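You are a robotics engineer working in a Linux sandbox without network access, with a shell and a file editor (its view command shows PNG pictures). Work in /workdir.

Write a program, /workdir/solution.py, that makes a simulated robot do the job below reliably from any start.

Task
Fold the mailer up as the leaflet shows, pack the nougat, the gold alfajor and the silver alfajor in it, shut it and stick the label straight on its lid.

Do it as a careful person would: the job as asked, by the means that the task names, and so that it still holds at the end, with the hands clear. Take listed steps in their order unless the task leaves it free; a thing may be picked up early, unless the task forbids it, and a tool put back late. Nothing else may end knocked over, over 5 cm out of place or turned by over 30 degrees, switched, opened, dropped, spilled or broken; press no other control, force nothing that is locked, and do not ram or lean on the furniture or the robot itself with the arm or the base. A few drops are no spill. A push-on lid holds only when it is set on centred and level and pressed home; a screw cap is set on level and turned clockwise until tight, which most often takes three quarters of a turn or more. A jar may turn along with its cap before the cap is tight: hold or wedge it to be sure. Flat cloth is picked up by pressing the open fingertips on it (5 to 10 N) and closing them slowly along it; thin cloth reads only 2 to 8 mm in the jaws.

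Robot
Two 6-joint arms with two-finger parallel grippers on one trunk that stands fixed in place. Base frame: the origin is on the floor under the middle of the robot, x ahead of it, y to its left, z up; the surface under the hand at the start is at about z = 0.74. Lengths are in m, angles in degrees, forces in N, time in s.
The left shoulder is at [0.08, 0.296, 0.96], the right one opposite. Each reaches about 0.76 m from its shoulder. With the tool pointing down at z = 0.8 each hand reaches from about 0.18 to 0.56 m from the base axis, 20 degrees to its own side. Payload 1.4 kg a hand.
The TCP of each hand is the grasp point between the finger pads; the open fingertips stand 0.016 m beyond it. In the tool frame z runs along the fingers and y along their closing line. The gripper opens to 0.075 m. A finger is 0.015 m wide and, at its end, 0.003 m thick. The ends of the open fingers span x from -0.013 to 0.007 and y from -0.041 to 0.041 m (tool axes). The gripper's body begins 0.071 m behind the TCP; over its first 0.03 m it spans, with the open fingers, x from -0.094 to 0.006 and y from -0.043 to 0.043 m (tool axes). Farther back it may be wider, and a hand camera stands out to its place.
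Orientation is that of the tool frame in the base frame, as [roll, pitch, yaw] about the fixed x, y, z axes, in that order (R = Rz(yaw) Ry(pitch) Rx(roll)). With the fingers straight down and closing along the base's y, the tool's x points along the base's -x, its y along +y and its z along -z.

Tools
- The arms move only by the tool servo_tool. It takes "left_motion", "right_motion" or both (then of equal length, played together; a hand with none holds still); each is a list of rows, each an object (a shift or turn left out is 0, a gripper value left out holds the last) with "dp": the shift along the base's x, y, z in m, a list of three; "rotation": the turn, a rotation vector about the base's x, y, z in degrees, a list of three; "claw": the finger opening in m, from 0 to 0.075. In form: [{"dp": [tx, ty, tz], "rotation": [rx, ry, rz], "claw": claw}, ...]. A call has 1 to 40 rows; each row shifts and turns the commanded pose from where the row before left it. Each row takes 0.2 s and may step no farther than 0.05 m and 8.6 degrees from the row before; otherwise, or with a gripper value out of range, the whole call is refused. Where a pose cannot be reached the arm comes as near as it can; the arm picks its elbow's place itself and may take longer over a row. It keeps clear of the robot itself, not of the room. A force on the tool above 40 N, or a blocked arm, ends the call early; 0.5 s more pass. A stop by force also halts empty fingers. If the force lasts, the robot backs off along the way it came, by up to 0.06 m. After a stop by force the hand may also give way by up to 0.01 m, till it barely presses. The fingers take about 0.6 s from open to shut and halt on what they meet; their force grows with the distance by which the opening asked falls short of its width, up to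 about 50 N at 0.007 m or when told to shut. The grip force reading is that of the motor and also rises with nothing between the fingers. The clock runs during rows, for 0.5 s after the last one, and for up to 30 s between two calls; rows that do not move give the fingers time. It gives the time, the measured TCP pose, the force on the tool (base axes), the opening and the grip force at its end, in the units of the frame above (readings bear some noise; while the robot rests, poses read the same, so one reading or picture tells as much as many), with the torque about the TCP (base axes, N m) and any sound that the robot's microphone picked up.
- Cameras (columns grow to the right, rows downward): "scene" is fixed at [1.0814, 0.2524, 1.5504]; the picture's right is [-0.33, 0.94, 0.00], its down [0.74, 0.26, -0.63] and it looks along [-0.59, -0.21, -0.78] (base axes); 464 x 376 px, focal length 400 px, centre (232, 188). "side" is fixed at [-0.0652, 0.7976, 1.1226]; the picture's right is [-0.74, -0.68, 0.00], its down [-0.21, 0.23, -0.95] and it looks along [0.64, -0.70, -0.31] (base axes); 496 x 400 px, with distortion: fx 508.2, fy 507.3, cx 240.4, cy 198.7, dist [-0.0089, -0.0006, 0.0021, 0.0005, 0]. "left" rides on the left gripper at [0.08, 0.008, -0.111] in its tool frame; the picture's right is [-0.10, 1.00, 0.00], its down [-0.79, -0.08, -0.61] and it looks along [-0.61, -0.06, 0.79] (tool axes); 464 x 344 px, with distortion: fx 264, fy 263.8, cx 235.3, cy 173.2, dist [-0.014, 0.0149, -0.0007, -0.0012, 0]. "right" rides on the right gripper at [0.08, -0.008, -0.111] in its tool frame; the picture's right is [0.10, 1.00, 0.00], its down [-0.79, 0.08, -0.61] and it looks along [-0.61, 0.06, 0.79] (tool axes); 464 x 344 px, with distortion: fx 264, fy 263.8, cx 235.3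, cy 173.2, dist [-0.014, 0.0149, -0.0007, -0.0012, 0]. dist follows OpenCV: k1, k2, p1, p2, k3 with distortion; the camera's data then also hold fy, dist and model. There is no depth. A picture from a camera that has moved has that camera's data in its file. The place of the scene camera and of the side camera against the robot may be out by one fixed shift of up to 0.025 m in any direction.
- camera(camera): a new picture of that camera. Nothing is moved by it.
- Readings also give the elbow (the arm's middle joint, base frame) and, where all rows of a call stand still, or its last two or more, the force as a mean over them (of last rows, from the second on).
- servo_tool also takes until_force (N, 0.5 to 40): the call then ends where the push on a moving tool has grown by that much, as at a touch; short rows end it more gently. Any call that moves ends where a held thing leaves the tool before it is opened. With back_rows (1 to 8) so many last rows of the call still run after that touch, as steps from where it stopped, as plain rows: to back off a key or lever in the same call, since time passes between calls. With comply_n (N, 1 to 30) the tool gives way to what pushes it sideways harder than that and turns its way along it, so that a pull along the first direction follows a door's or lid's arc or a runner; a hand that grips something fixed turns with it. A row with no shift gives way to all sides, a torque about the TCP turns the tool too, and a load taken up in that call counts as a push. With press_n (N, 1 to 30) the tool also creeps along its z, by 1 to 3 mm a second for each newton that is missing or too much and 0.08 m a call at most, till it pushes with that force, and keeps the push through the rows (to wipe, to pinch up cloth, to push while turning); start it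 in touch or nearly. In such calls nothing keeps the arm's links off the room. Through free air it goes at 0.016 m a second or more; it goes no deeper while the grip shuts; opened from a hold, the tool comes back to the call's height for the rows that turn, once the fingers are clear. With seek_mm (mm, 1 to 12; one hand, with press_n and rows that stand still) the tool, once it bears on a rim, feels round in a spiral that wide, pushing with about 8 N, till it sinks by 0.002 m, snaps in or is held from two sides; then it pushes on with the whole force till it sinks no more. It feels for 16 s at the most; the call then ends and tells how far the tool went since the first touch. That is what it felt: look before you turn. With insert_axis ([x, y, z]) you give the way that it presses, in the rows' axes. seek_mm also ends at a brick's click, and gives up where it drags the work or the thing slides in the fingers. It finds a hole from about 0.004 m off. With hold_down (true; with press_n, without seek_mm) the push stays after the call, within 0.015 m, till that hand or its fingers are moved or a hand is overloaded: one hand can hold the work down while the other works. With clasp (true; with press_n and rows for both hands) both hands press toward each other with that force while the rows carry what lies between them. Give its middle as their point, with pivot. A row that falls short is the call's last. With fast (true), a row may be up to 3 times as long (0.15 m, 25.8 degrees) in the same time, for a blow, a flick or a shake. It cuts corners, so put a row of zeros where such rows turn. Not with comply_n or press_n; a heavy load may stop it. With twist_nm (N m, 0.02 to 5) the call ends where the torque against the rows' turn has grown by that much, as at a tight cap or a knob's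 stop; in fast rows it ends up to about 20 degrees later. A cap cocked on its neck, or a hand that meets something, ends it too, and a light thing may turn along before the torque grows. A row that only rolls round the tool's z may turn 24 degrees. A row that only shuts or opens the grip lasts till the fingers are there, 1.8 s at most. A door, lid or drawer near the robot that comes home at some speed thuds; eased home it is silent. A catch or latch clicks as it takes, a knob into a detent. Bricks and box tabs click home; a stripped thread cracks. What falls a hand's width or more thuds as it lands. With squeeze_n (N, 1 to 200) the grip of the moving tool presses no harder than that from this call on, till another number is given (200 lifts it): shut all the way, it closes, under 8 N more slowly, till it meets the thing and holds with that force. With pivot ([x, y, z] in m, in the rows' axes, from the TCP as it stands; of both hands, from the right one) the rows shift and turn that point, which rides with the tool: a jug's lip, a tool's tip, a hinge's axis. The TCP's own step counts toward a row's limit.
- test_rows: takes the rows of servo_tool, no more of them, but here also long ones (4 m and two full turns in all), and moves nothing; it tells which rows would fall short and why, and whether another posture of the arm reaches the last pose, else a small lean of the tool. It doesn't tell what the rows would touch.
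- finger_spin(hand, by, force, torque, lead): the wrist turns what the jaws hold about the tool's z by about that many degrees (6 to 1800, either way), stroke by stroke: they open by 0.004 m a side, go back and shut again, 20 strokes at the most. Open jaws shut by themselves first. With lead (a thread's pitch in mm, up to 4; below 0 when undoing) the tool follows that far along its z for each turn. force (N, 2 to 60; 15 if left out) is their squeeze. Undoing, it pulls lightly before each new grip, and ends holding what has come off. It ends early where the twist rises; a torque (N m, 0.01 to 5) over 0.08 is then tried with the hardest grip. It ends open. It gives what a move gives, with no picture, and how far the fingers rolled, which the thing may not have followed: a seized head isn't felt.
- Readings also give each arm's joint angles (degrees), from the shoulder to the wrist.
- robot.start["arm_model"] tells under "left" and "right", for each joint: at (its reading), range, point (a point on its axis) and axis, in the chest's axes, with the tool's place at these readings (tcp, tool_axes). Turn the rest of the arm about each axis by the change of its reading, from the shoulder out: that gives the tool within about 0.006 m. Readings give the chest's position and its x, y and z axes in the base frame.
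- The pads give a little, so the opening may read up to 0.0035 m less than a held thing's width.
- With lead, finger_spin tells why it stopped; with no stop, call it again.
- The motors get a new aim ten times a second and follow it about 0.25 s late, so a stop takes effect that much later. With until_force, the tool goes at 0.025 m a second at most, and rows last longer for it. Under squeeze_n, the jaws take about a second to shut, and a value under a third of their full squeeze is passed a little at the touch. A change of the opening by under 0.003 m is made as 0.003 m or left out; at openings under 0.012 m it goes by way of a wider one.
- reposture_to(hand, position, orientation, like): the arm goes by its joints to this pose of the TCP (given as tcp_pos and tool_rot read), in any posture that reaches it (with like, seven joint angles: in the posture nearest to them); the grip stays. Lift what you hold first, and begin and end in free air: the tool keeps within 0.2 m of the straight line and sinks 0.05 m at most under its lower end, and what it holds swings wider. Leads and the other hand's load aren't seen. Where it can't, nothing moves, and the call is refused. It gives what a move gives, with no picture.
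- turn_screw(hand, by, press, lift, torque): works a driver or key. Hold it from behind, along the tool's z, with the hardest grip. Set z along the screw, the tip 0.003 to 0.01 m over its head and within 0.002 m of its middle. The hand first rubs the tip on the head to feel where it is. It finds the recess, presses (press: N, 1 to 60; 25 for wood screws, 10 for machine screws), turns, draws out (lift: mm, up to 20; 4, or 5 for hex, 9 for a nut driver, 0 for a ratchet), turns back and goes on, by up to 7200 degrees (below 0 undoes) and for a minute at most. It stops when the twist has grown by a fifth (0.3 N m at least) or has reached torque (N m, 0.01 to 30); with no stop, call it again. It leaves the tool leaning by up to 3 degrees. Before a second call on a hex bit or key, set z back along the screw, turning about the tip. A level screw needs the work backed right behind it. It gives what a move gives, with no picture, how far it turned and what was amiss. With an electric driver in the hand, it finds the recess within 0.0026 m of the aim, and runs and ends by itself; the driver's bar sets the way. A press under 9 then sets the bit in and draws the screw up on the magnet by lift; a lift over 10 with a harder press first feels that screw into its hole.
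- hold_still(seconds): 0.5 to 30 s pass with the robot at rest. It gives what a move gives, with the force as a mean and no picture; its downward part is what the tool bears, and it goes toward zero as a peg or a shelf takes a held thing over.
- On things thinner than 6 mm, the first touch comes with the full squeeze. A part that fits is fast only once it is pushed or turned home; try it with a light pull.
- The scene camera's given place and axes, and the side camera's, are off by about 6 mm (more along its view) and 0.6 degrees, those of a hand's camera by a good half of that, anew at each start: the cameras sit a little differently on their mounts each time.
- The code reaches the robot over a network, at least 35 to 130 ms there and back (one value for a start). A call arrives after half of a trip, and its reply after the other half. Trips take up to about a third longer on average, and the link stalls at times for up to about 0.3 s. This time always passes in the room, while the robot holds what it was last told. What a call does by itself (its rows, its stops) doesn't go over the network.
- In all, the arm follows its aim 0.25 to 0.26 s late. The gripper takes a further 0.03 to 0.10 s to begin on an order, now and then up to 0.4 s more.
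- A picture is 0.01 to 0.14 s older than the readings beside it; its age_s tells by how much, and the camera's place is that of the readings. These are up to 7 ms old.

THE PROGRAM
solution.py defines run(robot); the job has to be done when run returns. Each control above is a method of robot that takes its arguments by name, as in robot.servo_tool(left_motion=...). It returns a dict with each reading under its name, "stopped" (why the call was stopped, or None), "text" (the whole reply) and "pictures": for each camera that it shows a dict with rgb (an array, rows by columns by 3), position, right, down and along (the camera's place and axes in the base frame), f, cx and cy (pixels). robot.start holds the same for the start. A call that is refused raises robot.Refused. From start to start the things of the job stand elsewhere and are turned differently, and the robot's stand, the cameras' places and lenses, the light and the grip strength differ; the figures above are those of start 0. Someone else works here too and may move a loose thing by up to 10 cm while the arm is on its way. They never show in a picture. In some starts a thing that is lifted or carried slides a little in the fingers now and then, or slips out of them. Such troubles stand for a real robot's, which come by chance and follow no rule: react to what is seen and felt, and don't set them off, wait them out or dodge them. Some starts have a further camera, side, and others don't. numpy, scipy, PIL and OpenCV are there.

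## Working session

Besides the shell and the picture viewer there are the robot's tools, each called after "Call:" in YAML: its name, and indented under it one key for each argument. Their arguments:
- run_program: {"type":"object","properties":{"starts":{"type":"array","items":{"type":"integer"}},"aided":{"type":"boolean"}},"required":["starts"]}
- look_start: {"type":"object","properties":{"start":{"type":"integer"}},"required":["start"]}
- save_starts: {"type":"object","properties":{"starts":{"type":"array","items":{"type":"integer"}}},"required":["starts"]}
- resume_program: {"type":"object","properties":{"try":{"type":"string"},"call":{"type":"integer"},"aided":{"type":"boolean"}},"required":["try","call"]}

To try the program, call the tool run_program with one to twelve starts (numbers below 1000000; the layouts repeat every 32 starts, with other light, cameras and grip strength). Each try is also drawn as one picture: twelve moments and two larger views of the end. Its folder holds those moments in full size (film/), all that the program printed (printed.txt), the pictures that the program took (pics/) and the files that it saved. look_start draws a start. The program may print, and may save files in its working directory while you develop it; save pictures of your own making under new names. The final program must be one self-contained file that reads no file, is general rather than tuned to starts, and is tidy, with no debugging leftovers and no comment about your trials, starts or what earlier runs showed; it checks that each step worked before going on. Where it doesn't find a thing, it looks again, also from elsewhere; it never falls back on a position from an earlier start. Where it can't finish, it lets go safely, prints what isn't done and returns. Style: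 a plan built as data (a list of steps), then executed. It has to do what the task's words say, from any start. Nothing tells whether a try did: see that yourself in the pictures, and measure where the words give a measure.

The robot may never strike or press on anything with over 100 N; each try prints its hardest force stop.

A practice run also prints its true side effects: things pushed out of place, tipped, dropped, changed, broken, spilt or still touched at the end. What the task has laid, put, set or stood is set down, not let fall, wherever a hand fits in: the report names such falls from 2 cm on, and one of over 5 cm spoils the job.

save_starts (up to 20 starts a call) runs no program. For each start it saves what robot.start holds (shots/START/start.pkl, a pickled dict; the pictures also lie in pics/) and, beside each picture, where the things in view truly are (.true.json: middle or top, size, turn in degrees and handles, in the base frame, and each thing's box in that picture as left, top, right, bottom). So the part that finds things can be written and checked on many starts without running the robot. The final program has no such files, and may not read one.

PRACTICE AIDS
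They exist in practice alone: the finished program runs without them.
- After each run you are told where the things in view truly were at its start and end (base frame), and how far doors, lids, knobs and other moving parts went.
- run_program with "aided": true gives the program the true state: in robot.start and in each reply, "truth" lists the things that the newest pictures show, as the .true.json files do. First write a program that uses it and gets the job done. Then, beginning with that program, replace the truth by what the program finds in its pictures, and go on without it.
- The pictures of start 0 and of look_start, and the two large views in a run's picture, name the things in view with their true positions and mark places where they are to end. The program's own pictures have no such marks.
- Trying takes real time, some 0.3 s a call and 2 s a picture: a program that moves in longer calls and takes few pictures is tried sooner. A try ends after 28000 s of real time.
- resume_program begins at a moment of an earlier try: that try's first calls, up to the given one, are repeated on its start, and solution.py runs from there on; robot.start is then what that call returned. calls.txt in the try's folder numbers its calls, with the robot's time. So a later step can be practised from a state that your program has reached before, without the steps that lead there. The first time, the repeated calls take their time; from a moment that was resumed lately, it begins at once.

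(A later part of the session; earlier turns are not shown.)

```bash
cd /workdir; cat lg.sh; python3 /tmp/rolls.py 076; ./lg.sh 076_start192 23 23 | cut -c1-230 | head -120
```

```text
#!/bin/bash
# lg.sh RUN FROMSTEP TOSTEP [all]
f=/workdir/runs/$1/log.txt
awk -v a=$2 -v b=$3 '/^STEP /{on=($2>=a && $2<=b)} on' $f | grep -v -E "^== saved|^cut short|^left \[|^right \[|^scene \[|^calibration" | { if [ -z "$4" ]; then grep -v -E "^  (down|press|near|opening|leave|ease|up|dwell|around|shut|fold|roll) "; else cat; fi; } | sed -E 's/ hold (u|v|heading|pitch|roll)=[-0-9.e]+//g; s/  look \[[^]]*\]/ L/; s/ cost [0-9.]+//; s/ (f|Lfe|Rfe|Lbe|Rbe) 8[0-5]\/(8[0-5]|\?)//g; s/ (f|Lfe|Rfe|Lbe|Rbe)8[0-5]//g; s/ Rlidw1 / /; s/, 0\.74[12]\]/]/' | cut -c1-180
076_start192 |r30 w0.89 (t6 i6 o48 off 0,0,0) 090/6 p p p p CLICKCLICK p home Lo11
076_start192 |l30 w0.86 (t5 i4 o51 off 1,0,-2) 194/6 196/6 196/6 176/6 176/8 166/6 162/6 146/6 148/6 144/6 134/4 146/7 140/7 140/6 138/6 132/8 136/6 128/6 128/7 118/6 |l0 w1.00 (t58 i60 o52 off -2,-1,1) 000/17 |l0 w1.04 (t90 i59 o90 off -1,-2,1) 000/9
076_start192 |l0 w0.91 (t90 i58 o90 off -2,-2,1) 000/11 |l22 w0.86 (t90 i58 o90 off -2,-2,1) 000/8 |l0 w0.84 (t90 i59 o13 off -3,0,1) 000/6
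076_start192 |l14 w0.92 (t90 i59 o90 off -3,-3,0) 000/0 |l0 w0.90 (t90 i59 o12 off -3,-4,1) 000/3 |l22 w0.96 (t90 i58 o90 off -5,-3,0) 000/9
076_start192 |l0 w0.95 (t90 i58 o10 off -4,-2,1) 000/3 |l22 w1.05 (t90 i57 o90 off -5,-4,0) 000/10 |l14 w1.45 |l14 w1.45
076_start198 |r30 w0.86 (t6 i6 o49 off -2,-3,-5) 083/30 085/21 086/19 086/17 091/6 p p p CLICKCLICK p home Lo11
076_start198 |l30 w0.95 (t5 i4 o48 off 0,0,-2) 194/6 198/6 181/7 177/7 155/7 150/6 090/34 CLICKCLICK 094/8 p home 
076_start201 |r30 w0.86 (t7 i6 o46 off -4,-5,-6) 085/19 100/5 p p p p p p p p p p 093/6 p CLICKCLICK p home Lo11
076_start201 |l30 w0.86 (t6 i5 o46 off 1,3,-4) 203/8 187/8 163/7 153/6 126/6 105/4 CLICKCLICK p home 
076_start203 |r22 w0.97 (t7 i6 o46 off 0,-3,-6) 090/8 CLICKCLICK p home Lo7
076_start203 |l22 w0.92 (t7 i6 o48 off 0,2,-4) 204/6 192/6 178/7 141/8 094/8 CLICKCLICK p home 
076_start205 |r30 w0.86 (t7 i6 o46 off -2,-2,-5) 084/31 090/6 p p CLICKCLICK p home Lo11
076_start205 |l22 w0.82 (t6 i5 o44 off -3,5,-5) 216/7 202/9 182/6 168/7 151/8 087/36 090/27 095/9 CLICKCLICK p home 
076_start215 |r30 w0.87 (t7 i6 o47 off -3,-3,-5) 088/6 p p CLICKCLICK p home Lo11
076_start215 |l30 w0.92 (t6 i5 o49 off 2,2,0) 206/8 189/7 164/7 123/8 095/6 CLICKCLICK p home 
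076_start222 |r22 w1.10 (t7 i6 o46 off 1,-4,-5) 084/32 095/5 p p p p p p p p p CLICKCLICK p home Lo7
076_start222 |l22 w0.82 (t6 i6 o48 off 1,3,-1) 199/8 185/7 164/6 140/8 123/6 098/6 CLICKCLICK p home 
076_start229 |r30 w0.86 (t7 i6 o46 off -1,-3,-6) 084/34 091/7 p p p p CLICKCLICK p home Lo11
076_start229 |l22 w0.97 (t6 i5 o44 off -1,3,-3) 175/5 175/6 160/6 144/7 137/6 137/6 125/4 125/8 118/4 129/7 129/7 129/6 091/21 091/25 CLICKCLICK 091/27 091/27 091/27 091/28 091/27 091/26
076_start243 |r22 w0.94 (t7 i6 o47 off 0,0,0) 085/30 084/25 092/6 p p p p p p p p p p 084/23 090/7 p p p p p p p p p p 084/24 084/28 089/8 p CLICKCLICK p home Lo6
076_start243 |l30 w1.01 (t6 i5 o47 off 1,3,-3) 187/8 181/7 170/6 164/7 156/6 149/7 144/6 126/6 125/7 093/6 CLICKCLICK p home 
076_start251 |r22 w0.97 (t7 i6 o48 off 0,-2,-4) 090/7 CLICKCLICK p home Lo7
076_start251 |l30 w0.92 (t6 i5 o90 off 0,3,-1) 197/8 183/3 181/8 170/6 145/3 134/5 095/7 CLICKCLICK p home 
076_start255 |r30 w0.86 (t7 i6 o49 off -2,-4,-4) 087/34 090/8 CLICKCLICK p home Lo11
076_start255 |l22 w0.85 (t6 i5 o47 off 1,4,-3) 199/3 179/6 171/6 143/8 129/7 129/6 109/7 098/8 CLICKCLICK p home 
STEP 23 Roll
PLAN Roll  ['left', 30] worst 0.86 3 low u=0.00821 u=0.0253 low pitch=25.1 pitch=47 low roll=60 roll=48.5 call 370
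   [371 test_rows] every row is in reach
 L err -0.6 -0.4 1.4
  tip under lift l off[ 1 0 -2] F[-1.9 0. -0. ] r off[-5 -2 -5] F[-0.5 0.1 -9.6] Li4 Lo51 Lt5 M[0.367, 0.167] 2
  push roll l off[-8 1 -5] F[ 0.8 2.6 -2. ] Li48 Lt99 M[0.368, 0.167] 1
  close shut l off[-11 -4 -11] F[-2.8 2.7 7.1] Li66 Lt97 M[0.365, 0.172, 0.745] 2
  sq 0.0194 6 l off[-10 -4 -11] F[-2.7 2.7 7. ] Li66 Lt97 M[0.365, 0.172, 0.745] 2
  close shut l off[-10 -1 -11] F[-3.6 1.9 8.3] Li69 Lt94 M[0.364, 0.175, 0.746] 2
  sq 0.0196 6 l off[-10 -1 -11] F[-3.4 1.8 7.8] Li69 Lt94 M[0.364, 0.175, 0.746] 2
  close shut l off[-10  0 -11] F[-3.6 1.7 7.6] Li70 Lt94 M[0.363, 0.176, 0.746] 2
  sq 0.0196 6 l off[-10  0 -10] F[-3.5 1.7 7.4] Li70 Lt94 M[0.363, 0.176, 0.746] 2
  close shut l off[-5 0 -6] F[-4.  1.4 6.5] Li72 M[0.363, 0.176, 0.746] 2
  sq 0.0176 6 l off[-5 0 -6] F[-3.4 1.3 5.9] Li72 M[0.363, 0.176, 0.746] 2
  close shut l off[ -9  1 -10] F[-4.  1.4 7.6] Li80 Lt87 M[0.362, 0.176, 0.746] 2
  sq 0.0176 8 l off[-9 1 -9] F[-3.5 1.4 7. ] Li80 Lt87 M[0.362, 0.177, 0.746] 2
  close shut l off[-6 1 -6] F[-3.  1.1 5.2] Li79 Lt87 M[0.361, 0.176, 0.746] 2
  sq 0.0166 6 l off[-6 1 -6] F[-2.8 1.1 4.9] Li79 Lt87 M[0.361, 0.177, 0.746] 2
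  close shut l off[-11  2 -11] F[-4.  1.2 8.2] Lt80 Rt93 M[0.36, 0.177, 0.747] 2
  sq 0.0162 6 l off[-11  2 -11] F[-3.7 1.2 7.9] Lt80 Rt93 M[0.36, 0.177, 0.747] 2
  close shut l off[-5 2 -5] F[-2.2 0.9 3.7] Lt80 Rt93 M[0.361, 0.177, 0.746] 2
  sq 0.0146 6 l off[-6 2 -5] F[-1.6 0.9 3. ] Lt80 Rt93 M[0.36, 0.177, 0.746] 2
  close shut l off[ -9  2 -10] F[-3.7 1.  7.3] Lt78 Ri87 Rt93 M[0.36, 0.177, 0.746] 2
  sq 0.0148 6 l off[ -9  2 -10] F[-3.6 1.  7. ] Lt78 Ri87 Rt93 M[0.36, 0.177, 0.746] 2
  close shut l off[-5 2 -5] F[-3.2 0.7 4.6] Lt79 Ri87 Rt93 M[0.36, 0.176, 0.745] 1
  sq 0.0144 6 l off[-5 2 -5] F[-2.8 0.7 4.2] Lt79 Ri87 Rt93 M[0.36, 0.176, 0.745] 2
  close shut l off[-3 2 -2] F[-1.4 0.8 1.9] Lt81 Ri87 Rt93 M[0.361, 0.175, 0.744] 1
  sq 0.0134 4 l off[-3 2 -2] F[-1.1 0.8 1.4] Lt78 Ri87 Rt93 M[0.361, 0.175, 0.744] 1
  close shut l off[-9 2 -9] F[-2.5 0.8 5.3] Li93 Lt78 Ri87 Rt94 M[0.36, 0.176, 0.745] 2
  sq 0.0146 7 l off[-9 2 -9] F[-2.1 0.8 4.9] Li93 Lt78 Ri87 Rt94 M[0.36, 0.176, 0.745] 2
  close shut l off[-5 2 -5] F[-3.5 1.  5.6] Lt79 Ri87 Rt94 M[0.36, 0.176, 0.745] 1
  sq 0.0140 7 l off[-5 2 -5] F[-3.  0.9 5.2] Lt78 Ri87 Rt94 M[0.359, 0.176, 0.745] 1
  close shut l off[-10  2 -9] F[-1.5 0.8 4.3] Li96 Lt76 Ri86 Rt94 M[0.358, 0.176, 0.746] 2
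  sq 0.0140 6 l off[-10  2 -9] F[-1.4 0.8 4.1] Li96 Lt76 Ri86 Rt94 M[0.358, 0.176, 0.746] 2
  close shut l off[-9 2 -7] F[-0.8 0.8 2.6] Li95 Lt76 Ri86 Rt94 M[0.359, 0.176, 0.745] 2
  sq 0.0138 6 l off[-10  2 -7] F[-0.3 0.7 2. ] Li96 Lt76 Ri86 Rt94 M[0.359, 0.176, 0.745] 2
  close shut l off[-10  2 -9] F[-2.  1.  4.5] Li97 Lt75 Ri86 Rt94 M[0.359, 0.176, 0.745] 1
  sq 0.0132 8 l off[-10  2 -9] F[-1.9 1.  4.4] Li97 Lt75 Ri86 Rt94 M[0.359, 0.176, 0.745] 1
  close shut l off[-6 2 -6] F[-3.1 1.  5.1] Li94 Lt76 Ri86 Rt94 M[0.359, 0.176, 0.745] 1
  sq 0.0136 6 l off[-6 2 -6] F[-2.6 1.  4.5] Li95 Lt76 Ri86 Rt94 M[0.358, 0.176, 0.745] 1
  close shut l off[-5 2 -4] F[-1.5 0.9 2.2] Li96 Lt76 Ri86 Rt94 M[0.358, 0.176, 0.745] 1
  sq 0.0128 6 l off[-5 2 -3] F[-0.9 0.9 1.6] Li97 Lt75 Ri86 Rt94 M[0.358, 0.176, 0.745] 1
  close shut l off[-12  2 -9] F[-1.2 0.9 3.7] Li100 Lt73 Ri86 Rt94 M[0.357, 0.176, 0.745] 2
  sq 0.0128 7 l off[-12  2 -9] F[-1.1 0.9 3.5] Li100 Lt73 Ri86 Rt94 M[0.357, 0.176, 0.745] 2
  close shut l off[-5 2 -3] F[-0.8 0.9 1. ] Li95 Lt76 Ri86 Rt94 M[0.359, 0.175, 0.744] 1
  sq 0.0118 6 l off[-5 2 -2] F[ 0.2 0.9 -0.4] Li100 Lt73 Ri86 Rt94 M[0.359, 0.175, 0.744] 1
 L err 0.2 0.6 0.6 Lbe 88/86 Lo 50/51 Lt 82/56 Li 33/58 Ro 94/90 Rt 90/94 Ri 90/86
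PLAN Roll  ['left', 0] worst 1.00 1 low u=0.00552 u=0.0261 low pitch=38 pitch=47 low roll=45.6 roll=46.6 call 462
  key tip ['left', 'right'] [(0.0, 0), (0.0, 0), (0.0, 0), (0.0, 0), (0.06, 34), (1.0, 20), (0.0, 0)] ['r:right front ear']
  key under ['left', 'right'] [(0.0, 0), (0.0, 0), (0.0, 0), (0.0, 0), (0.0, 0), (1.0, 20), (0.0, 0)] ['r:right front ear']
  key under ['left', 'right'] [(0.0, 0), (0.0, 0), (0.0, 0), (0.0, 0), (0.0, 0), (1.0, 20), (0.0, 0)] ['r:right front ear']
  key lift ['left', 'right'] [(0.0, 0), (0.0, 0), (0.0, 0), (0.0, 0), (0.0, 0), (1.0, 20), (0.0, 0)] ['r:right front ear']
  key lift ['left', 'right'] [(0.0, 0), (0.0, 0), (0.0, 0), (0.0, 0), (0.16, 2), (1.0, 20), (0.0, 0)] ['r:right front ear']
  key push ['left'] [(0.0, 0), (0.0, 0), (0.44, 10), (1.0, 20), (0.0, 0)] ['r:right front ear']
  key roll ['left'] [(0.0, 0), (0.0, 0), (0.21, 35), (1.0, 20), (0.0, 0)] ['r:right front ear']
  key roll ['left'] [(0.0, 0), (0.0, 0), (0.2, 35), (1.0, 20), (0.0, 0)] ['r:right front ear']
  key roll ['left'] [(0.0, 0), (0.0, 0), (0.22, 34), (1.0, 20), (0.0, 0)] ['r:right front ear']
  key roll ['left'] [(0.0, 0), (0.0, 0), (0.21, 34), (1.0, 20), (0.46, 39)] ['r:right front ear']
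  key close ['left'] [(0.0, 0), (0.0, 0), (0.21, 34), (1.0, 20), (0.72, 39)] ['r:right front ear']
  key close ['left'] [(0.0, 0), (0.0, 0), (0.2, 35), (1.0, 20), (0.43, 39)] ['r:right front ear']
  key shut ['left'] [(0.0, 0), (0.0, 0), (0.73, 15), (1.0, 20), (0.36, 39)] ['l:left inner', 'r:right front ear']
  key down ['left'] [(0.0, 0), (0.0, 0), (0.82, 18), (1.0, 20), (0.47, 39)] ['l:left outer', 'r:right front ear']
  key leave ['left'] [(0.0, 0), (0.0, 0), (0.21, 34), (1.0, 20), (0.47, 39)] ['r:right front ear']
  key leave ['left'] [(0.0, 0), (0.0, 0), (0.17, 35), (1.0, 20), (0.02, 39)] ['r:right front ear']
   [463 test_rows] every row is in reach
 L err 0.3 0.8 0.4 Lbe 88/86 Lo 49/? Lt 82/? Li 33/58 Rt 90/94 Ri 90/86
  tip under lift l off[-2 -1 1] F[ 0.3 -1. -2.7] r off[ -9  1 -11] F[-0.8 -1.2 -7.7] Lbe86 Lfe86 Li60 Lo52 Lt58 Ri86 Rt94 M[0.359, 0.172] 1
  push roll l off[-7 8 -4] F[ 0.9 0.5 -2.9] Li78 Lo9 Lt75 Ri86 Rt94 M[0.384, 0.151] -4
  close shut l off[-1 -3 1] F[ 1.1 1.4 -2.1] Li72 Lo15 Lt68 Ri86 Rt94 M[0.379, 0.156] -3
  sq 0.0000 17 l off[-1 -3 2] F[ 1.3 1.3 -2.3] Li71 Lo15 Lt68 Ri86 Rt94 M[0.379, 0.156] -3
 L err -0.8 1.2 -0.5 Lfe 86/80 Lbe 88/83 Lo 66/? Lt 15/? Li 45/59 Rt 90/94 Ri 90/86
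PLAN Roll  ['left', 0] worst 1.04 1 low u=0.00995 u=0.026 low pitch=27.5 pitch=46.6 low roll=49 roll=48.2 call 477
  key tip ['left', 'right'] [(0.0, 0), (0.0, 0), (0.0, 0), (0.0, 0), (0.0, 0), (1.04, 21), (0.0, 0)] ['r:right inner']
  key under ['left', 'right'] [(0.0, 0), (0.0, 0), (0.0, 0), (0.0, 0), (0.0, 0), (1.04, 21), (0.0, 0)] ['r:right inner']
  key under ['left', 'right'] [(0.0, 0), (0.0, 0), (0.0, 0), (0.0, 0), (0.0, 0), (1.04, 21), (0.0, 0)] ['r:right inner']
  key lift ['left', 'right'] [(0.0, 0), (0.0, 0), (0.0, 0), (0.0, 0), (0.0, 0), (1.04, 21), (0.0, 0)] ['r:right inner']
  key lift ['left', 'right'] [(0.0, 0), (0.0, 0), (0.0, 0), (0.0, 0), (0.0, 0), (1.04, 21), (0.0, 0)] ['r:right inner']
  key push ['left'] [(0.0, 0), (0.0, 0), (0.29, 2), (1.04, 21), (0.0, 0)] ['r:right inner']
  key roll ['left'] [(0.0, 0), (0.0, 0), (0.09, 35), (1.04, 21), (0.0, 0)] ['r:right inner']
  key roll ['left'] [(0.0, 0), (0.0, 0), (0.29, 35), (1.04, 21), (0.0, 0)] ['r:right inner']
  key roll ['left'] [(0.0, 0), (0.0, 0), (0.3, 34), (1.04, 21), (0.0, 0)] ['r:right inner']
  key roll ['left'] [(0.0, 0), (0.0, 0), (0.29, 34), (1.04, 21), (0.79, 39)] ['r:right inner']
  key close ['left'] [(0.0, 0), (0.0, 0), (0.29, 34), (1.04, 21), (1.04, 39)] ['r:right inner']
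  key close ['left'] [(0.0, 0), (0.0, 0), (0.28, 35), (1.04, 21), (0.76, 39)] ['r:right inner']
  key shut ['left'] [(0.0, 0), (0.0, 0), (0.71, 15), (1.04, 21), (0.68, 39)] ['l:left inner', 'r:right inner']
  key down ['left'] [(0.0, 0), (0.0, 0), (0.82, 18), (1.04, 21), (0.81, 39)] ['l:left outer', 'r:right inner']
  key leave ['left'] [(0.0, 0), (0.0, 0), (0.29, 34), (1.04, 21), (0.81, 39)] ['r:right inner']
  key leave ['left'] [(0.0, 0), (0.0, 0), (0.26, 35), (1.04, 21), (0.42, 39)] ['r:right inner']
   [478 test_rows] every row is in reach
 L err 0.1 -0.5 -0.0 f 86/89 Lfe 86/? Lo 65/? Lt 15/? Li 45/? Rt 90/94 Ri 90/86
  tip under lift l off[-1 -2 1] F[-1.3 0.3 -0.9] r off[ -4 -9 -10] F[-1.3 -0.5 -7.6] Li59 Ri86 Rt94 M[0.367, 0.159] -1
  push roll l off[-3 -2 1] F[ 2.3 2.1 -5.2] b86 Lbe61 Li59 Lo13 Ri86 Rt94 M[0.364, 0.161, 0.743] -1
  close shut l off[-3 1 2] F[ 2.9 0.7 -4.9] Lbe60 Li59 Llidw-1 Lo13 Ri87 Rt94 M[0.362, 0.161, 0.743] 0
  sq 0.0000 9 l off[-4 1 2] F[ 3.2 0.7 -5.1] Lbe60 Li59 Llidw-1 Lo13 Ri87 Rt94 M[0.362, 0.161, 0.743] 0
 L err 1.3 0.5 -0.2 f 86/89 b 84/? Lfe 86/? Lbe 88/59 Lo 81/? Lt 45/? Li 45/58 Rt 90/94 Ri 90/87
UNFINISHED 23 the step Roll did not work
STEP 23 Roll
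PLAN Roll  ['left', 0] worst 0.91 1 low u=0.000434 u=0.0289 low pitch=32.4 pitch=44.9 low roll=60 roll=45.2 call 513
   [514 test_rows] every row is in reach
 L err 0.7 0.1 -0.2 b 85/86 Lfe 86/80 Lo 82/? Lt 45/? Li 45/?
  tip under lift l off[-2 -2 1] F[-2.5 1.4 -1. ] r off[-2 -3 -4] F[-0.8 -0. -9.3] Lbe60 Li58 Llidw-1 M[0.366, 0.165] 0
  push roll l off[-14  6 -7] F[ 2.3 0.9 -4.5] b87 Lbe60 Li49 Lo12 M[0.365, 0.168] 0
  close shut l off[-2 -2 2] F[ 2.1 0.5 -3.9] Lbe63 Li49 Llidw-1 Lo13 M[0.365, 0.168] 0
  sq 0.0000 11 l off[-2 -2 2] F[ 2.3 0.4 -4.2] Lbe63 Li49 Llidw-1 Lo13 M[0.365, 0.168] 0
 L err 0.1 -0.9 0.3 f 86/? b 86/? Lfe 86/81 Lbe 88/67 Lo 14/? Lt 48/? Li 49/49
PLAN Roll  ['left', 22] worst 0.86 3 low u=0.0107 u=0.0288 low pitch=23.5 pitch=45 low roll=48.9 roll=44.8 call 528
   [529 test_rows] every row is in reach
 L err -0.2 -1.1 0.5 b 86/87 Lfe 86/? Lo 12/? Lt 47/? Li 48/?
  tip under lift l off[-2 -2 1] F[-0.6 0.5 -0.4] r off[-4 0 -4] F[-0.3 -0.2 -9.4] Lbe68 Li58 Llidw-1 M[0.363, 0.168] 0
  push roll l off[-6 4 -2] F[ 1.5 1.1 -4.6] b87 Lbe57 Li68 Lo7 M[0.366, 0.168] -1
  close shut l off[-4 -1 0] F[ 0.7 0.7 -2.2] Lbe67 Li59 Llidw-1 Lo12 M[0.366, 0.168] -1
  sq 0.0000 8 l off[-4 -1 0] F[ 0.9 0.7 -2.3] Lbe67 Li59 Llidw-1 Lo12 M[0.366, 0.168] -1
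 L err -0.2 -0.6 0.5 f 86/91 b 86/? Lfe 86/80 Lbe 88/58 Lo 78/? Li 45/59
PLAN Roll  ['left', 0] worst 0.84 1 low u=-0.00578 u=0.0286 low pitch=28.7 pitch=45.9 low roll=35 roll=41.3 call 543
   [544 test_rows] every row is in reach
 L err 0.8 0.1 0.5 b 86/87 Lfe 86/80 Lbe 88/67 Lo 78/? Li 45/?
  tip under lift l off[-3 0 1] F[-0.3 -0.6 -1.8] r off[-3 0 -4] F[-1. -0.5 -9.3] Lbe67 Li59 Lo13 M[0.365, 0.169] 0
  push roll l off[-18  8 -11] F[ 2.7 0.6 -4. ] Lbe65 Li52 Lo13 Lt41 M[0.368, 0.17] -1
  close shut l off[-5 -1 0] F[ 2.8 0.6 -4.7] Lbe69 Li52 Llidw-1 Lo14 Rt93 M[0.368, 0.17] -1
  sq 0.0000 6 l off[-5 -1 0] F[ 3.3 0.6 -5.3] Lbe69 Li52 Llidw-1 Lo14 Rt93 M[0.368, 0.17] -1
```

```bash
cd /workdir; ./lg.sh 076_start203 31 33 all | grep -v "^  key\|test_rows" | cut -c1-200 | head -70; echo; ./lg.sh 076_start243 31 33 all | grep -v "test_rows" | cut -c1-200 | head -50
```

```text
STEP 31 Move
shift 0.0 0.1 [ 0.42  0.01 -4.  ]
STEP 32 Drag
PLAN Pick gold alfajor ['right'] worst 1.03 1 turn=84.5 pitch=38 call 489
PLAN Drag gold alfajor ['right', array([0.0693, 0.04  , 0.    ])] worst 1.00 3 turn=-90.5 lean=10 call 489
  seek gold alfajor 0.51 [ 0.24  -0.179] 0 err [ 1. -4.] 0
  near    r off[1 2 1] F[-0. -0.3 0.3] lid1 gold[0.24, -0.184, 0.749] M[0.431, -0.008] -6
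  press   r off[-5 -2 -2] F[ 0. -0.4 -1.6] lid1 gold[0.24, -0.184, 0.749] M[0.431, -0.008] -6
  drag    r off[ 8 1 -1] F[-0.  0.1 -0.4] lid1 gold[0.24, -0.184, 0.749] M[0.431, -0.008] -6
  leave   r off[-1 1 0] F[ 0.1 -0.1 0.1] lid1 gold[0.24, -0.184, 0.749] M[0.431, -0.008] -6
  seek gold alfajor 0.61 [ 0.242 -0.178] 0 err [ 3. -3.] 0
PLAN Pick gold alfajor ['right'] worst 1.02 1 turn=84.7 pitch=38 call 504
PLAN Drag gold alfajor ['right', array([0.12, 0.  , 0.  ])] worst 0.99 3 turn=-91.2 lean=10 call 504
  seek gold alfajor 0.50 [ 0.242 -0.179] 0 err [ 3. -4.] 0
  near    r off[0 1 1] F[ 0.1 0.3 -1. ] lid1 gold[0.24, -0.184, 0.749] M[0.431, -0.008] -6
  press   r off[-4 -2 -2] F[ 0.2 -0.3 -2.1] lid1 gold[0.24, -0.184, 0.749] M[0.431, -0.008] -6
  drag    r off[ 7 -2 -2] F[ 0.  0.1 -0.8] lid1 gold[0.24, -0.184, 0.749] M[0.431, -0.008] -6
  leave   r off[ 0 -1 0] F[ 0.  0.5 -0.9] lid1 gold[0.24, -0.184, 0.749] M[0.431, -0.008] -6
  seek gold alfajor 0.41 [ 0.242 -0.173] 0 err [3. 2.] 0
PLAN Pick gold alfajor ['right'] worst 1.02 1 turn=85 pitch=38 call 517
PLAN Drag gold alfajor ['right', array([0.044 , 0.1642, 0.    ])] worst 0.99 3 turn=-92 lean=10 call 517
  seek gold alfajor 0.49 [ 0.24  -0.179] 0 err [ 1. -4.] 0
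  near    r off[-1 1 1] F[ 0.1 0. -0.3] lid1 gold[0.24, -0.184, 0.749] M[0.431, -0.008] -6
  press   r off[-4 -2 -2] F[ 0.1 0.1 -3.2] lid1 gold[0.24, -0.184, 0.749] M[0.431, -0.008] -6
  drag    r off[ 0 3 -3] F[-0.1 -0.1 0.3]  gold[0.24, -0.184, 0.749] M[0.431, -0.008] -6
  leave   r off[ 0 -1 -1] F[-0. -0.  0.6] lid1 gold[0.24, -0.184, 0.749] M[0.431, -0.008] -6
  seek gold alfajor 0.67 [ 0.241 -0.175] 0 err [2. 0.] 0
PLAN Pick gold alfajor ['right'] worst 1.06 1 turn=84.8 pitch=38 call 530
PLAN Drag gold alfajor ['right', array([0.12, 0.  , 0.  ])] worst 1.02 3 turn=-91.4 lean=10 call 530
  seek gold alfajor 0.49 [ 0.24  -0.179] 0 err [ 1. -4.] 0
  near    r off[0 1 1] F[ 0.  0.1 -0.7] lid1 gold[0.24, -0.184, 0.749] M[0.431, -0.008] -6
  press   r off[-4 -1 -2] F[ 0.2 -0.5 -1.7] lid1 gold[0.24, -0.184, 0.749] M[0.431, -0.008] -6
  drag    r off[ 7 -2 -2] F[ 0.2 0. -0.4] lid1 gold[0.24, -0.184, 0.749] M[0.431, -0.008] -6
  leave   r off[-1 -1 0] F[ 0.2 0.2 -0.7] lid1 gold[0.24, -0.184, 0.749] M[0.431, -0.008] -6
  seek gold alfajor 0.41 [ 0.242 -0.173] 0 err [3. 2.] 0
PLAN Pick gold alfajor ['right'] worst 1.01 1 turn=85 pitch=38 call 543
PLAN Drag gold alfajor ['right', array([0.044 , 0.1642, 0.    ])] worst 0.99 3 turn=-92 lean=10 call 543
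  seek gold alfajor 0.50 [ 0.24  -0.179] 0 err [ 1. -4.] 0
  near    r off[1 0 1] F[ 0.1 1.1 -2.5] lid1 gold[0.24, -0.184, 0.749] M[0.431, -0.008] -6
  press   r off[-5 -3 -2] F[ 0.1 0.3 -3.4] lid1 gold[0.24, -0.184, 0.749] M[0.431, -0.008] -6
  drag    r off[-1 2 -3] F[-0. -0. -0.1]  gold[0.241, -0.183, 0.749] M[0.431, -0.008] -6
  leave   r off[ 0 -1 -1] F[-0.2 0.1 0.1] lid1 gold[0.241, -0.183, 0.749] M[0.431, -0.008] -6
  seek gold alfajor 0.67 [ 0.242 -0.175] 0 err [ 2. -1.] 0
PLAN Pick gold alfajor ['right'] worst 1.02 1 turn=84.8 pitch=38 call 555
PLAN Drag gold alfajor ['right', array([0.044 , 0.1642, 0.    ])] worst 0.99 3 turn=-91.7 lean=10 call 555
  seek gold alfajor 0.49 [ 0.241 -0.179] 0 err [ 1. -5.] 0
  near    r off[0 1 1] F[ 0.2 0.6 -1.2] lid1 gold[0.241, -0.183, 0.749] M[0.431, -0.008] -6
  press   r off[-4 -3 -2] F[ 0.3 0.5 -4.1] lid1 gold[0.241, -0.183, 0.749] M[0.431, -0.008] -6
  drag    r off[-1 2 -3] F[-0.2 -0.1 0.2]  gold[0.241, -0.183, 0.749] M[0.431, -0.008] -6
  leave   r off[-1 -1 0] F[ 0.2 0.3 -0.2] lid1 gold[0.241, -0.183, 0.749] M[0.431, -0.008] -6
  seek gold alfajor 0.67 [ 0.242 -0.175] 0 err [ 2. -1.] 0
PLAN Pick gold alfajor ['right'] worst 1.02 1 turn=84.8 pitch=38 call 568
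UNFINISHED 32 the step Drag did not work
STEP 31 Move
 L err 1.6 -1.7 -0.1
shift 0.0 0.1 [ 0.42  0.01 -4.  ]
STEP 32 Drag
PLAN Pick gold alfajor ['right'] worst 1.02 1 turn=84.8 pitch=38 call 573
PLAN Drag gold alfajor ['right', array([0.044 , 0.1642, 0.    ])] worst 0.99 3 turn=-91.7 lean=10 call 573
  seek gold alfajor 0.50 [ 0.241 -0.179] 0 err [ 1. -5.] 0
  near    r off[1 0 2] F[ 0.4 1.3 -2.9] lid1 gold[0.241, -0.183, 0.749] M[0.431, -0.008] -6
  press   r off[-5 -2 -2] F[ 0. -0.1 -3.1] lid1 gold[0.241, -0.183, 0.749] M[0.431, -0.008] -6
  drag    r off[-1 3 -3] F[-0.2 -0.1 0.1]  gold[0.241, -0.183, 0.749] M[0.431, -0.008] -6
  leave   r off[-1 0 -1] F[ 0.1 -0.  0.4] lid1 gold[0.241, -0.183, 0.749] M[0.431, -0.008] -6
  seek gold alfajor 0.67 [ 0.242 -0.174] 0 err [2. 0.] 0
PLAN Pick gold alfajor ['right'] worst 1.02 1 turn=84.9 pitch=38 call 586
PLAN Drag gold alfajor ['right', array([0.044 , 0.1642, 0.    ])] worst 0.99 3 turn=-91.9 lean=10 call 586
  seek gold alfajor 0.50 [ 0.241 -0.178] 0 err [ 1. -4.] 0
  near    r off[0 1 1] F[ 0.1 0.4 -0.7] lid1 gold[0.241, -0.183, 0.749] M[0.431, -0.008] -6
  press   r off[-4 -4 -2] F[-0.1 0.4 -3.1] lid1 gold[0.241, -0.184, 0.749] M[0.431, -0.008] -6

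STEP 31 Move
shift 0.2 0.1 [ 0.42  0.01 -4.  ]
STEP 32 Drag
PLAN Pick gold alfajor ['right'] worst 1.18 1 turn=84.8 pitch=38 call 569
  key around ['right'] [(0.05, 5), (1.18, 0), (0.0, 0)] []
PLAN Drag gold alfajor ['right', array([0.0693, 0.04  , 0.    ])] worst 1.11 3 turn=-90 lean=10 call 569
  key near ['right'] [(0.0, 0), (1.11, 0), (0.0, 0)] []
  key press ['right'] [(0.0, 0), (1.11, 0), (0.0, 0)] []
  key press ['right'] [(0.0, 0), (1.11, 0), (0.0, 0)] []
  key drag ['right'] [(0.0, 0), (1.11, 0), (0.0, 0)] []
  seek gold alfajor 0.65 [ 0.236 -0.165] 0 err [-6.  0.] 0
  near    r off[1 2 2] F[-0.2 -0. -0.1] lid1 gold[0.238, -0.167, 0.749] M[0.429, 0.006] -7
  press   r off[-7 -4 -1] F[ 0.4 0.5 -4.4]  gold[0.238, -0.167, 0.749] M[0.429, 0.006] -7
  drag    r off[8 3 0] F[-0.1 -0.3 -0.1] lid1 gold[0.238, -0.167, 0.749] M[0.429, 0.006] -7
  leave   r off[0 0 0] F[ 0.1 0. -0.2] lid1 gold[0.238, -0.167, 0.749] M[0.429, 0.006] -7
  seek gold alfajor 0.68 [ 0.239 -0.164] 0 err [-3.  1.] 0
PLAN Pick gold alfajor ['right'] worst 1.13 1 turn=85.4 pitch=38 call 585
  key around ['right'] [(0.04, 5), (1.13, 0), (0.0, 0)] []
PLAN Drag gold alfajor ['right', array([0.044 , 0.1642, 0.    ])] worst 1.07 3 turn=-92.2 lean=10 call 585
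  key near ['right'] [(0.0, 0), (1.07, 0), (0.0, 0)] []
  key press ['right'] [(0.0, 0), (1.07, 0), (0.0, 0)] []
  key press ['right'] [(0.0, 0), (1.07, 0), (0.0, 0)] []
  key drag ['right'] [(0.0, 0), (1.07, 0), (0.0, 0)] []
  seek gold alfajor 0.64 [ 0.238 -0.165] 0 err [-4.  0.] 0
  near    r off[0 1 1] F[ 0. -0.2 0.4] lid1 gold[0.238, -0.167, 0.749] M[0.429, 0.006] -7
  press   r off[-5 -3 -2] F[ 0.5 -0. -2.2]  gold[0.238, -0.167, 0.749] M[0.429, 0.006] -7
  drag    r off[ 1 4 -1] F[ 0.2 0.3 -0.9]  gold[0.238, -0.167, 0.749] M[0.429, 0.006] -7
  leave   r off[ 1 -1 1] F[-0.2 0.3 -0.8]  gold[0.238, -0.167, 0.749] M[0.429, 0.006] -7
  seek gold alfajor 0.64 [ 0.242 -0.163] 0 err [-0.  2.] 0
PLAN Pick gold alfajor ['right'] worst 1.01 1 turn=85.7 pitch=38 call 598
  key around ['right'] [(0.04, 5), (1.01, 0), (0.0, 0)] []
PLAN Drag gold alfajor ['right', array([0.044 , 0.1642, 0.    ])] worst 0.99 3 turn=-93.4 lean=10 call 598
  key near ['right'] [(0.0, 0), (0.99, 0), (0.0, 0)] []
  key press ['right'] [(0.0, 0), (0.99, 0), (0.0, 0)] []
  key press ['right'] [(0.0, 0), (0.99, 0), (0.0, 0)] []
  key drag ['right'] [(0.0, 0), (0.99, 0), (0.0, 0)] []
  seek gold alfajor 0.64 [ 0.237 -0.164] 0 err [-5.  1.] 0
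  near    r off[0 0 2] F[ 0.3 1.2 -3.7] lid1 gold[0.238, -0.167, 0.749] M[0.429, 0.006] -7
  press   r off[-6 -2 -1] F[ 0.1 -0.1 -3. ]  gold[0.238, -0.167, 0.749] M[0.429, 0.006] -7
  drag    r off[ 0 4 -2] F[ 0.3 0.1 -0.6]  gold[0.238, -0.167, 0.749] M[0.429, 0.006] -7
  leave   r off[0 0 1] F[ 0.1 0.3 -0.4]  gold[0.238, -0.167, 0.749] M[0.429, 0.006] -7
  seek gold alfajor 0.62 [ 0.242 -0.162] 0 err [-0.  3.] 0
PLAN Pick gold alfajor ['right'] worst 1.01 1 turn=85.7 pitch=38 call 612
  key around ['right'] [(0.04, 5), (1.01, 0), (0.0, 0)] []
PLAN Drag gold alfajor ['right', array([0.044 , 0.1642, 0.    ])] worst 0.99 3 turn=-93.5 lean=10 call 612
  key near ['right'] [(0.0, 0), (0.99, 0), (0.0, 0)] []
  key press ['right'] [(0.0, 0), (0.99, 0), (0.0, 0)] []
  key press ['right'] [(0.0, 0), (0.99, 0), (0.0, 0)] []
  key drag ['right'] [(0.0, 0), (0.99, 0), (0.0, 0)] []
  seek gold alfajor 0.65 [ 0.236 -0.164] 0 err [-6.  1.] 0
```

```bash
cd /workdir; cat src/f_plan.py
```

```text
# ---------------------------------------------------------------- keeping clear

def gripper_balls():
    """Balls that fill the shut gripper: centres in the tool frame, radii, and the side of the finger (or 0)."""
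    balls = []
    heights, backs, fronts, thicknesses = np.array(FINGER_SECTIONS)[::-1].T
    for z in (0.0145, 0.009, 0.002, -0.007, -0.018, -0.031, -0.046, -0.066):
        back, front, radius = (np.interp(z, heights, part) for part in (backs, fronts, thicknesses / 2))
        for x in np.linspace(back + radius, front - radius, 2 if z > -0.01 else 3 if z > -0.05 else 4):
            balls += [(x, s * radius, z, radius, s) for s in (1, -1)]
    balls += [(x, y, -0.085, 0.016, 0) for x in (-0.083, -0.045, -0.007) for y in (-0.029, 0, 0.029)]
    balls += [(-0.044, 0, -0.12, 0.035, 0), (-0.044, 0, -0.166, 0.04, 0), (0.015, 0, -0.128, 0.016, 0), (0.055, 0, -0.128, 0.016, 0)]
    balls += [(0.095, y, -0.119, 0.022, 0) for y in (-0.008, 0.008)]
    balls = np.array(balls)
    return balls[:, :3], balls[:, 3], balls[:, 4]


BALL_CENTRE, BALL_RADIUS, BALL_SIDE = gripper_balls()
ARM_BALLS = np.array([(0, 0, 0, 1), (0, 0, 1, 0), (0, 0.25, 0.75, 0), (0, 0.5, 0.5, 0), (0, 0.75, 0.25, 0), (0, 1, 0, 0)])
RADII = np.r_[BALL_RADIUS, 0.04, 0.045, 0.04, 0.04, 0.045, 0.055]
ON_FINGER = np.r_[BALL_SIDE != 0, np.zeros(len(ARM_BALLS), bool)]
ON_TIP = ON_FINGER & (np.resize(BALL_CENTRE[:, 2], len(RADII)) > -0.035)
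ROOM = np.r_[np.clip(0.2 * (np.linalg.norm(BALL_CENTRE - EZ * TIP, axis=1) - 0.007), 0, 0.016), [0.02] * len(ARM_BALLS)]
COARSE = (RADII > 0.009) | (np.arange(len(RADII)) % 6 < 2)
TRUNK = (pose((0, 0, 0.9)), vec(0.06, 0.06, 0.5))
PEDESTAL = (pose((0, 0, 0.5)), vec(0.146, 0.45, 0.35))


def panel_boxes():
    """Boxes that fill the panels of the flat blank: name, panel number, pose and half sizes."""
    boxes = []
    for i, name in enumerate(NAMES):
        low, high = OUTLINES[i].min(0), OUTLINES[i].max(0)
        if name.endswith("wing"):
            side = np.sign(low[1])
            low[0], high[0] = 0.168, 0.218
            boxes.append((name + " root", i, pose((0.1645, side * 0.1, 0), rot(EZ, side * 50)), vec(0.03, 0.02, CARD / 2)))
        boxes.append((name, i, pose((low + high) / 2), (high - low + EZ * CARD) / 2))
    return boxes


PANEL_BOXES = panel_boxes()


def solids_of(mailer):
    """The panels that stand off the table, as boxes by name: pose and half sizes."""
    poses = mailer.poses()
    return {name: (poses[i] @ place, halves) for name, i, place, halves in PANEL_BOXES
            if poses[i, 2, 2] < 0.999 or poses[i, 2, 3] > TABLE + 0.01}


def posed_balls(hand, tools, claw):
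    """Centres of an arm's balls for an array of poses, and how far its joints go into their last degrees."""
    q, bones = hand.chain.postures(tools)
    centres = (BALL_CENTRE + np.outer(BALL_SIDE, EY) * np.asarray(claw)[..., None, None] / 2) @ np.swapaxes(tools[..., :3, :3], -1, -2) + tools[..., None, :3, 3]
    low, high = hand.limits(0.15)
    return np.concatenate([centres, ARM_BALLS @ bones], -2), np.maximum(np.maximum(low - q, q - high), 0) / 0.13


def distances(points, solids):
    """How far each point is outside each of these boxes."""
    frames, halves = (np.array(part) for part in zip(*solids.values()))
    axes = frames[:, :3, :3].transpose(1, 2, 0).reshape(3, -1).astype(np.float32)
    origins = np.einsum("bji,bj->ib", frames[:, :3, :3], frames[:, :3, 3]).astype(np.float32)
    beyond = np.abs((points.astype(np.float32) @ axes).reshape(*points.shape[:-1], 3, -1) - origins) - halves.T.astype(np.float32)
    return np.sqrt((np.maximum(beyond, 0) ** 2).sum(-2)) + np.minimum(beyond.max(-2), 0)


def crowding(centres, solids, touch, extra=0.0, radii=RADII):
    """For each ball, how much of the room it should have is taken: 0 for none, 1 where it runs into something."""
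    room = ROOM + extra
    taken = (room - (centres[..., 2] - radii - TABLE)) / (room + 0.008) * ~(ON_FINGER & ("table" in touch))
    allowed = ON_FINGER[:, None] & np.array([name in touch for name in solids])
    wanted = np.where(allowed, 0, np.asarray(room)[..., None] + 0.004)
    share = (wanted - distances(centres, solids) + radii[:, None]) / (wanted + np.where(allowed, 0.006, 0.001))
    return np.maximum(np.maximum(taken, (share * ~(ON_TIP[:, None] & ("all" in touch))).max(-1)), 0)


def widened(centres, tools, claw):
    """The balls with the jaws wide open, as the robot takes them when it keeps clear of itself."""
    sides = np.r_[BALL_SIDE, np.zeros(len(ARM_BALLS))][:, None]
    return centres + sides * (tools[..., :3, 1] * (0.0375 - np.asarray(claw)[..., None] / 2))[..., None, :]


def cramping(wide):
    """The same against the robot's pedestal."""
    beyond = np.abs(wide[..., :len(BALL_SIDE), :] - PEDESTAL[0][:3, 3]) - PEDESTAL[1]
    distance = np.linalg.norm(np.maximum(beyond, 0), axis=-1) + np.minimum(beyond.max(-1), 0) - BALL_RADIUS
    return np.maximum((0.04 - distance + np.where(BALL_SIDE == 0, 0.008, 0.02)) / 0.025, 0).max(-1, keepdims=True)


def jostling(one, other, extra=0.0):
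    """The same between the two arms."""
    one, other = one[..., COARSE, :], other[..., COARSE, :]
    squared = (one ** 2).sum(-1)[..., None] + (other ** 2).sum(-1)[..., None, :] - 2 * one @ np.swapaxes(other, -1, -2)
    distance = np.sqrt(np.maximum(squared, 0)) - RADII[COARSE] - RADII[COARSE, None]
    return np.maximum((0.03 + extra - distance.min(-1)) / (0.03 + extra), 0)


class Moment:
    """A moment of a planned action: its phase, the mailer's shape, and the stops of the hands that move."""

    def __init__(self, phase, mailer, stops):
        self.phase, self.mailer, self.stops = phase, mailer, stops


def judge(script, solids, still):
    """The cost of a list of moments, and its worst tightness: beyond 1 it cannot be run. Still are hands that stay put."""
    cost, worst, placed = 0, 0, {}
    wide = {hand: posed_balls(hand, hand.tool(), 0.075)[0] for hand in still}
    for moment in script:
        around, parts = {**solids, **solids_of(moment.mailer)}, []
        for hand, stop in moment.stops.items():
            centres, strain = posed_balls(hand, stop.tool, stop.claw)
            placed[hand] = (centres, stop.touch)
            wide[hand] = widened(centres, stop.tool, stop.claw)
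            parts += [np.minimum(strain, 0.6 + 0.4 * strain), cramping(wide[hand])]
        parts += [crowding(centres, around, touch) for centres, touch in placed.values()]
        if len(wide) == 2:
            parts.append(jostling(*wide.values()))
        for part in parts:
            cost = cost + part.max(-1) ** 2 + 0.1 * (part ** 2).sum(-1)
            worst = np.maximum(worst, part.max(-1))
        if judge.verbose and max(p.max() for p in parts) > judge.verbose:  #dev
            trace("  key", moment.phase, [h.name for h in moment.stops], [(round(float(p.max()), 2), int(p.argmax())) for p in parts], culprits(placed, around))  #dev
    return cost, worst


judge.verbose = False  #dev
RANDOM = np.random.default_rng(1)


def choose(rate, ranges, rounds=6, count=160):
    """The parameters within their ranges that rate best. A range is (low, high) or (low, liked, high)."""
    low, high = (np.array([r[k] for r in ranges.values()], float) for k in (0, -1))
    liked = np.array([r[1] if len(r) == 3 else np.nan for r in ranges.values()])
    trial = RANDOM.uniform(low, high, (2 * count, len(low)))
    for _ in range(rounds):
        cost, worst = rate(dict(zip(ranges, trial.T)))
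        cost = cost + np.nansum(((trial - liked) / (high - low + 1e-9)) ** 2, 1)
        order = np.argsort(cost)[:count // 8]
        elite, best = trial[order], (float(cost[order[0]]), float(worst[order[0]]), dict(zip(ranges, trial[order[0]])))
        parents = elite[RANDOM.integers(len(elite), size=(3, count))]
        fresh = (parents[0] + elite[0]) / 2 + 0.6 * (parents[1] - parents[2]) + RANDOM.normal(0, 0.025, parents[0].shape) * (high - low)
        trial = np.vstack([elite[:4], np.clip(fresh, low, high)])
    return best


def route(hand, stop, other, solids, caution=0):
    """Stops that take a hand to this one by its joints, round everything; None if there is no such way.
    Caution widens the berth that it gives the other arm."""
    begin, end = hand.joints(), hand.solve(stop.tool)[0]
    claw = max(hand.opening, stop.claw or 0)
    still = posed_balls(other, other.tool(), 0.075)[0]
    radii = RADII + (hand.carries.halves[0] if hand.carries else 0) * (np.arange(len(RADII)) < 4)
    shares = np.linspace(0, 1, 25)
    blend = np.array([np.interp(shares, (0, 0.33, 0.67, 1), row) for row in np.eye(4)]).T
    extra = 0.015 * np.minimum(np.minimum(shares, 1 - shares) * 5, 1)[:, None]

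    def corners(p):
        bulge = np.stack(list(p.values()), -1).reshape(-1, 2, 6)
        return np.linspace(begin, end, 4) + np.pad(bulge, ((0, 0), (1, 1), (0, 0)))

    def tightness(q):
        tools = hand.chain.tools(q)
        centres, strain = posed_balls(hand, tools, claw)
        wide = widened(centres, tools, claw)
        taken = np.maximum(crowding(centres, solids, (), extra, radii).max(-1), jostling(wide, still, (2.5 + 2 * caution) * extra).max(-1))
        return np.maximum(taken, np.maximum(strain.max(-1), cramping(wide)[..., 0]) * 0.8)

    def rate(p):
        q = corners(p)
        taken = tightness(blend @ q)
        taken = taken - np.maximum(np.maximum(direct[0] * (1 - shares * 8), direct[-1] * (shares * 8 - 7)) - 0.3, 0)
        return (np.maximum(taken, 0) ** 3).sum(1) + 0.15 * np.linalg.norm(np.diff(q, axis=1), axis=2).sum(1), taken[:, 1:-1].max(1)

    direct = tightness(begin + (end - begin) * shares[:, None])
    if direct.max() < 0.25:
        return [stop]
    for span in (0.3, 0.7):
        _, worst, p = choose(rate, {k: (-span, 0, span) for k in range(12)}, 6, 48)
        if worst < 0.8:
            first, second = hand.chain.tools(corners(p)[0, 1:3])
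            return [Stop(first), stop.but(tool=second), stop]
    trace("no route", hand.name, worst, direct.round(1))  #dev
    return None
```

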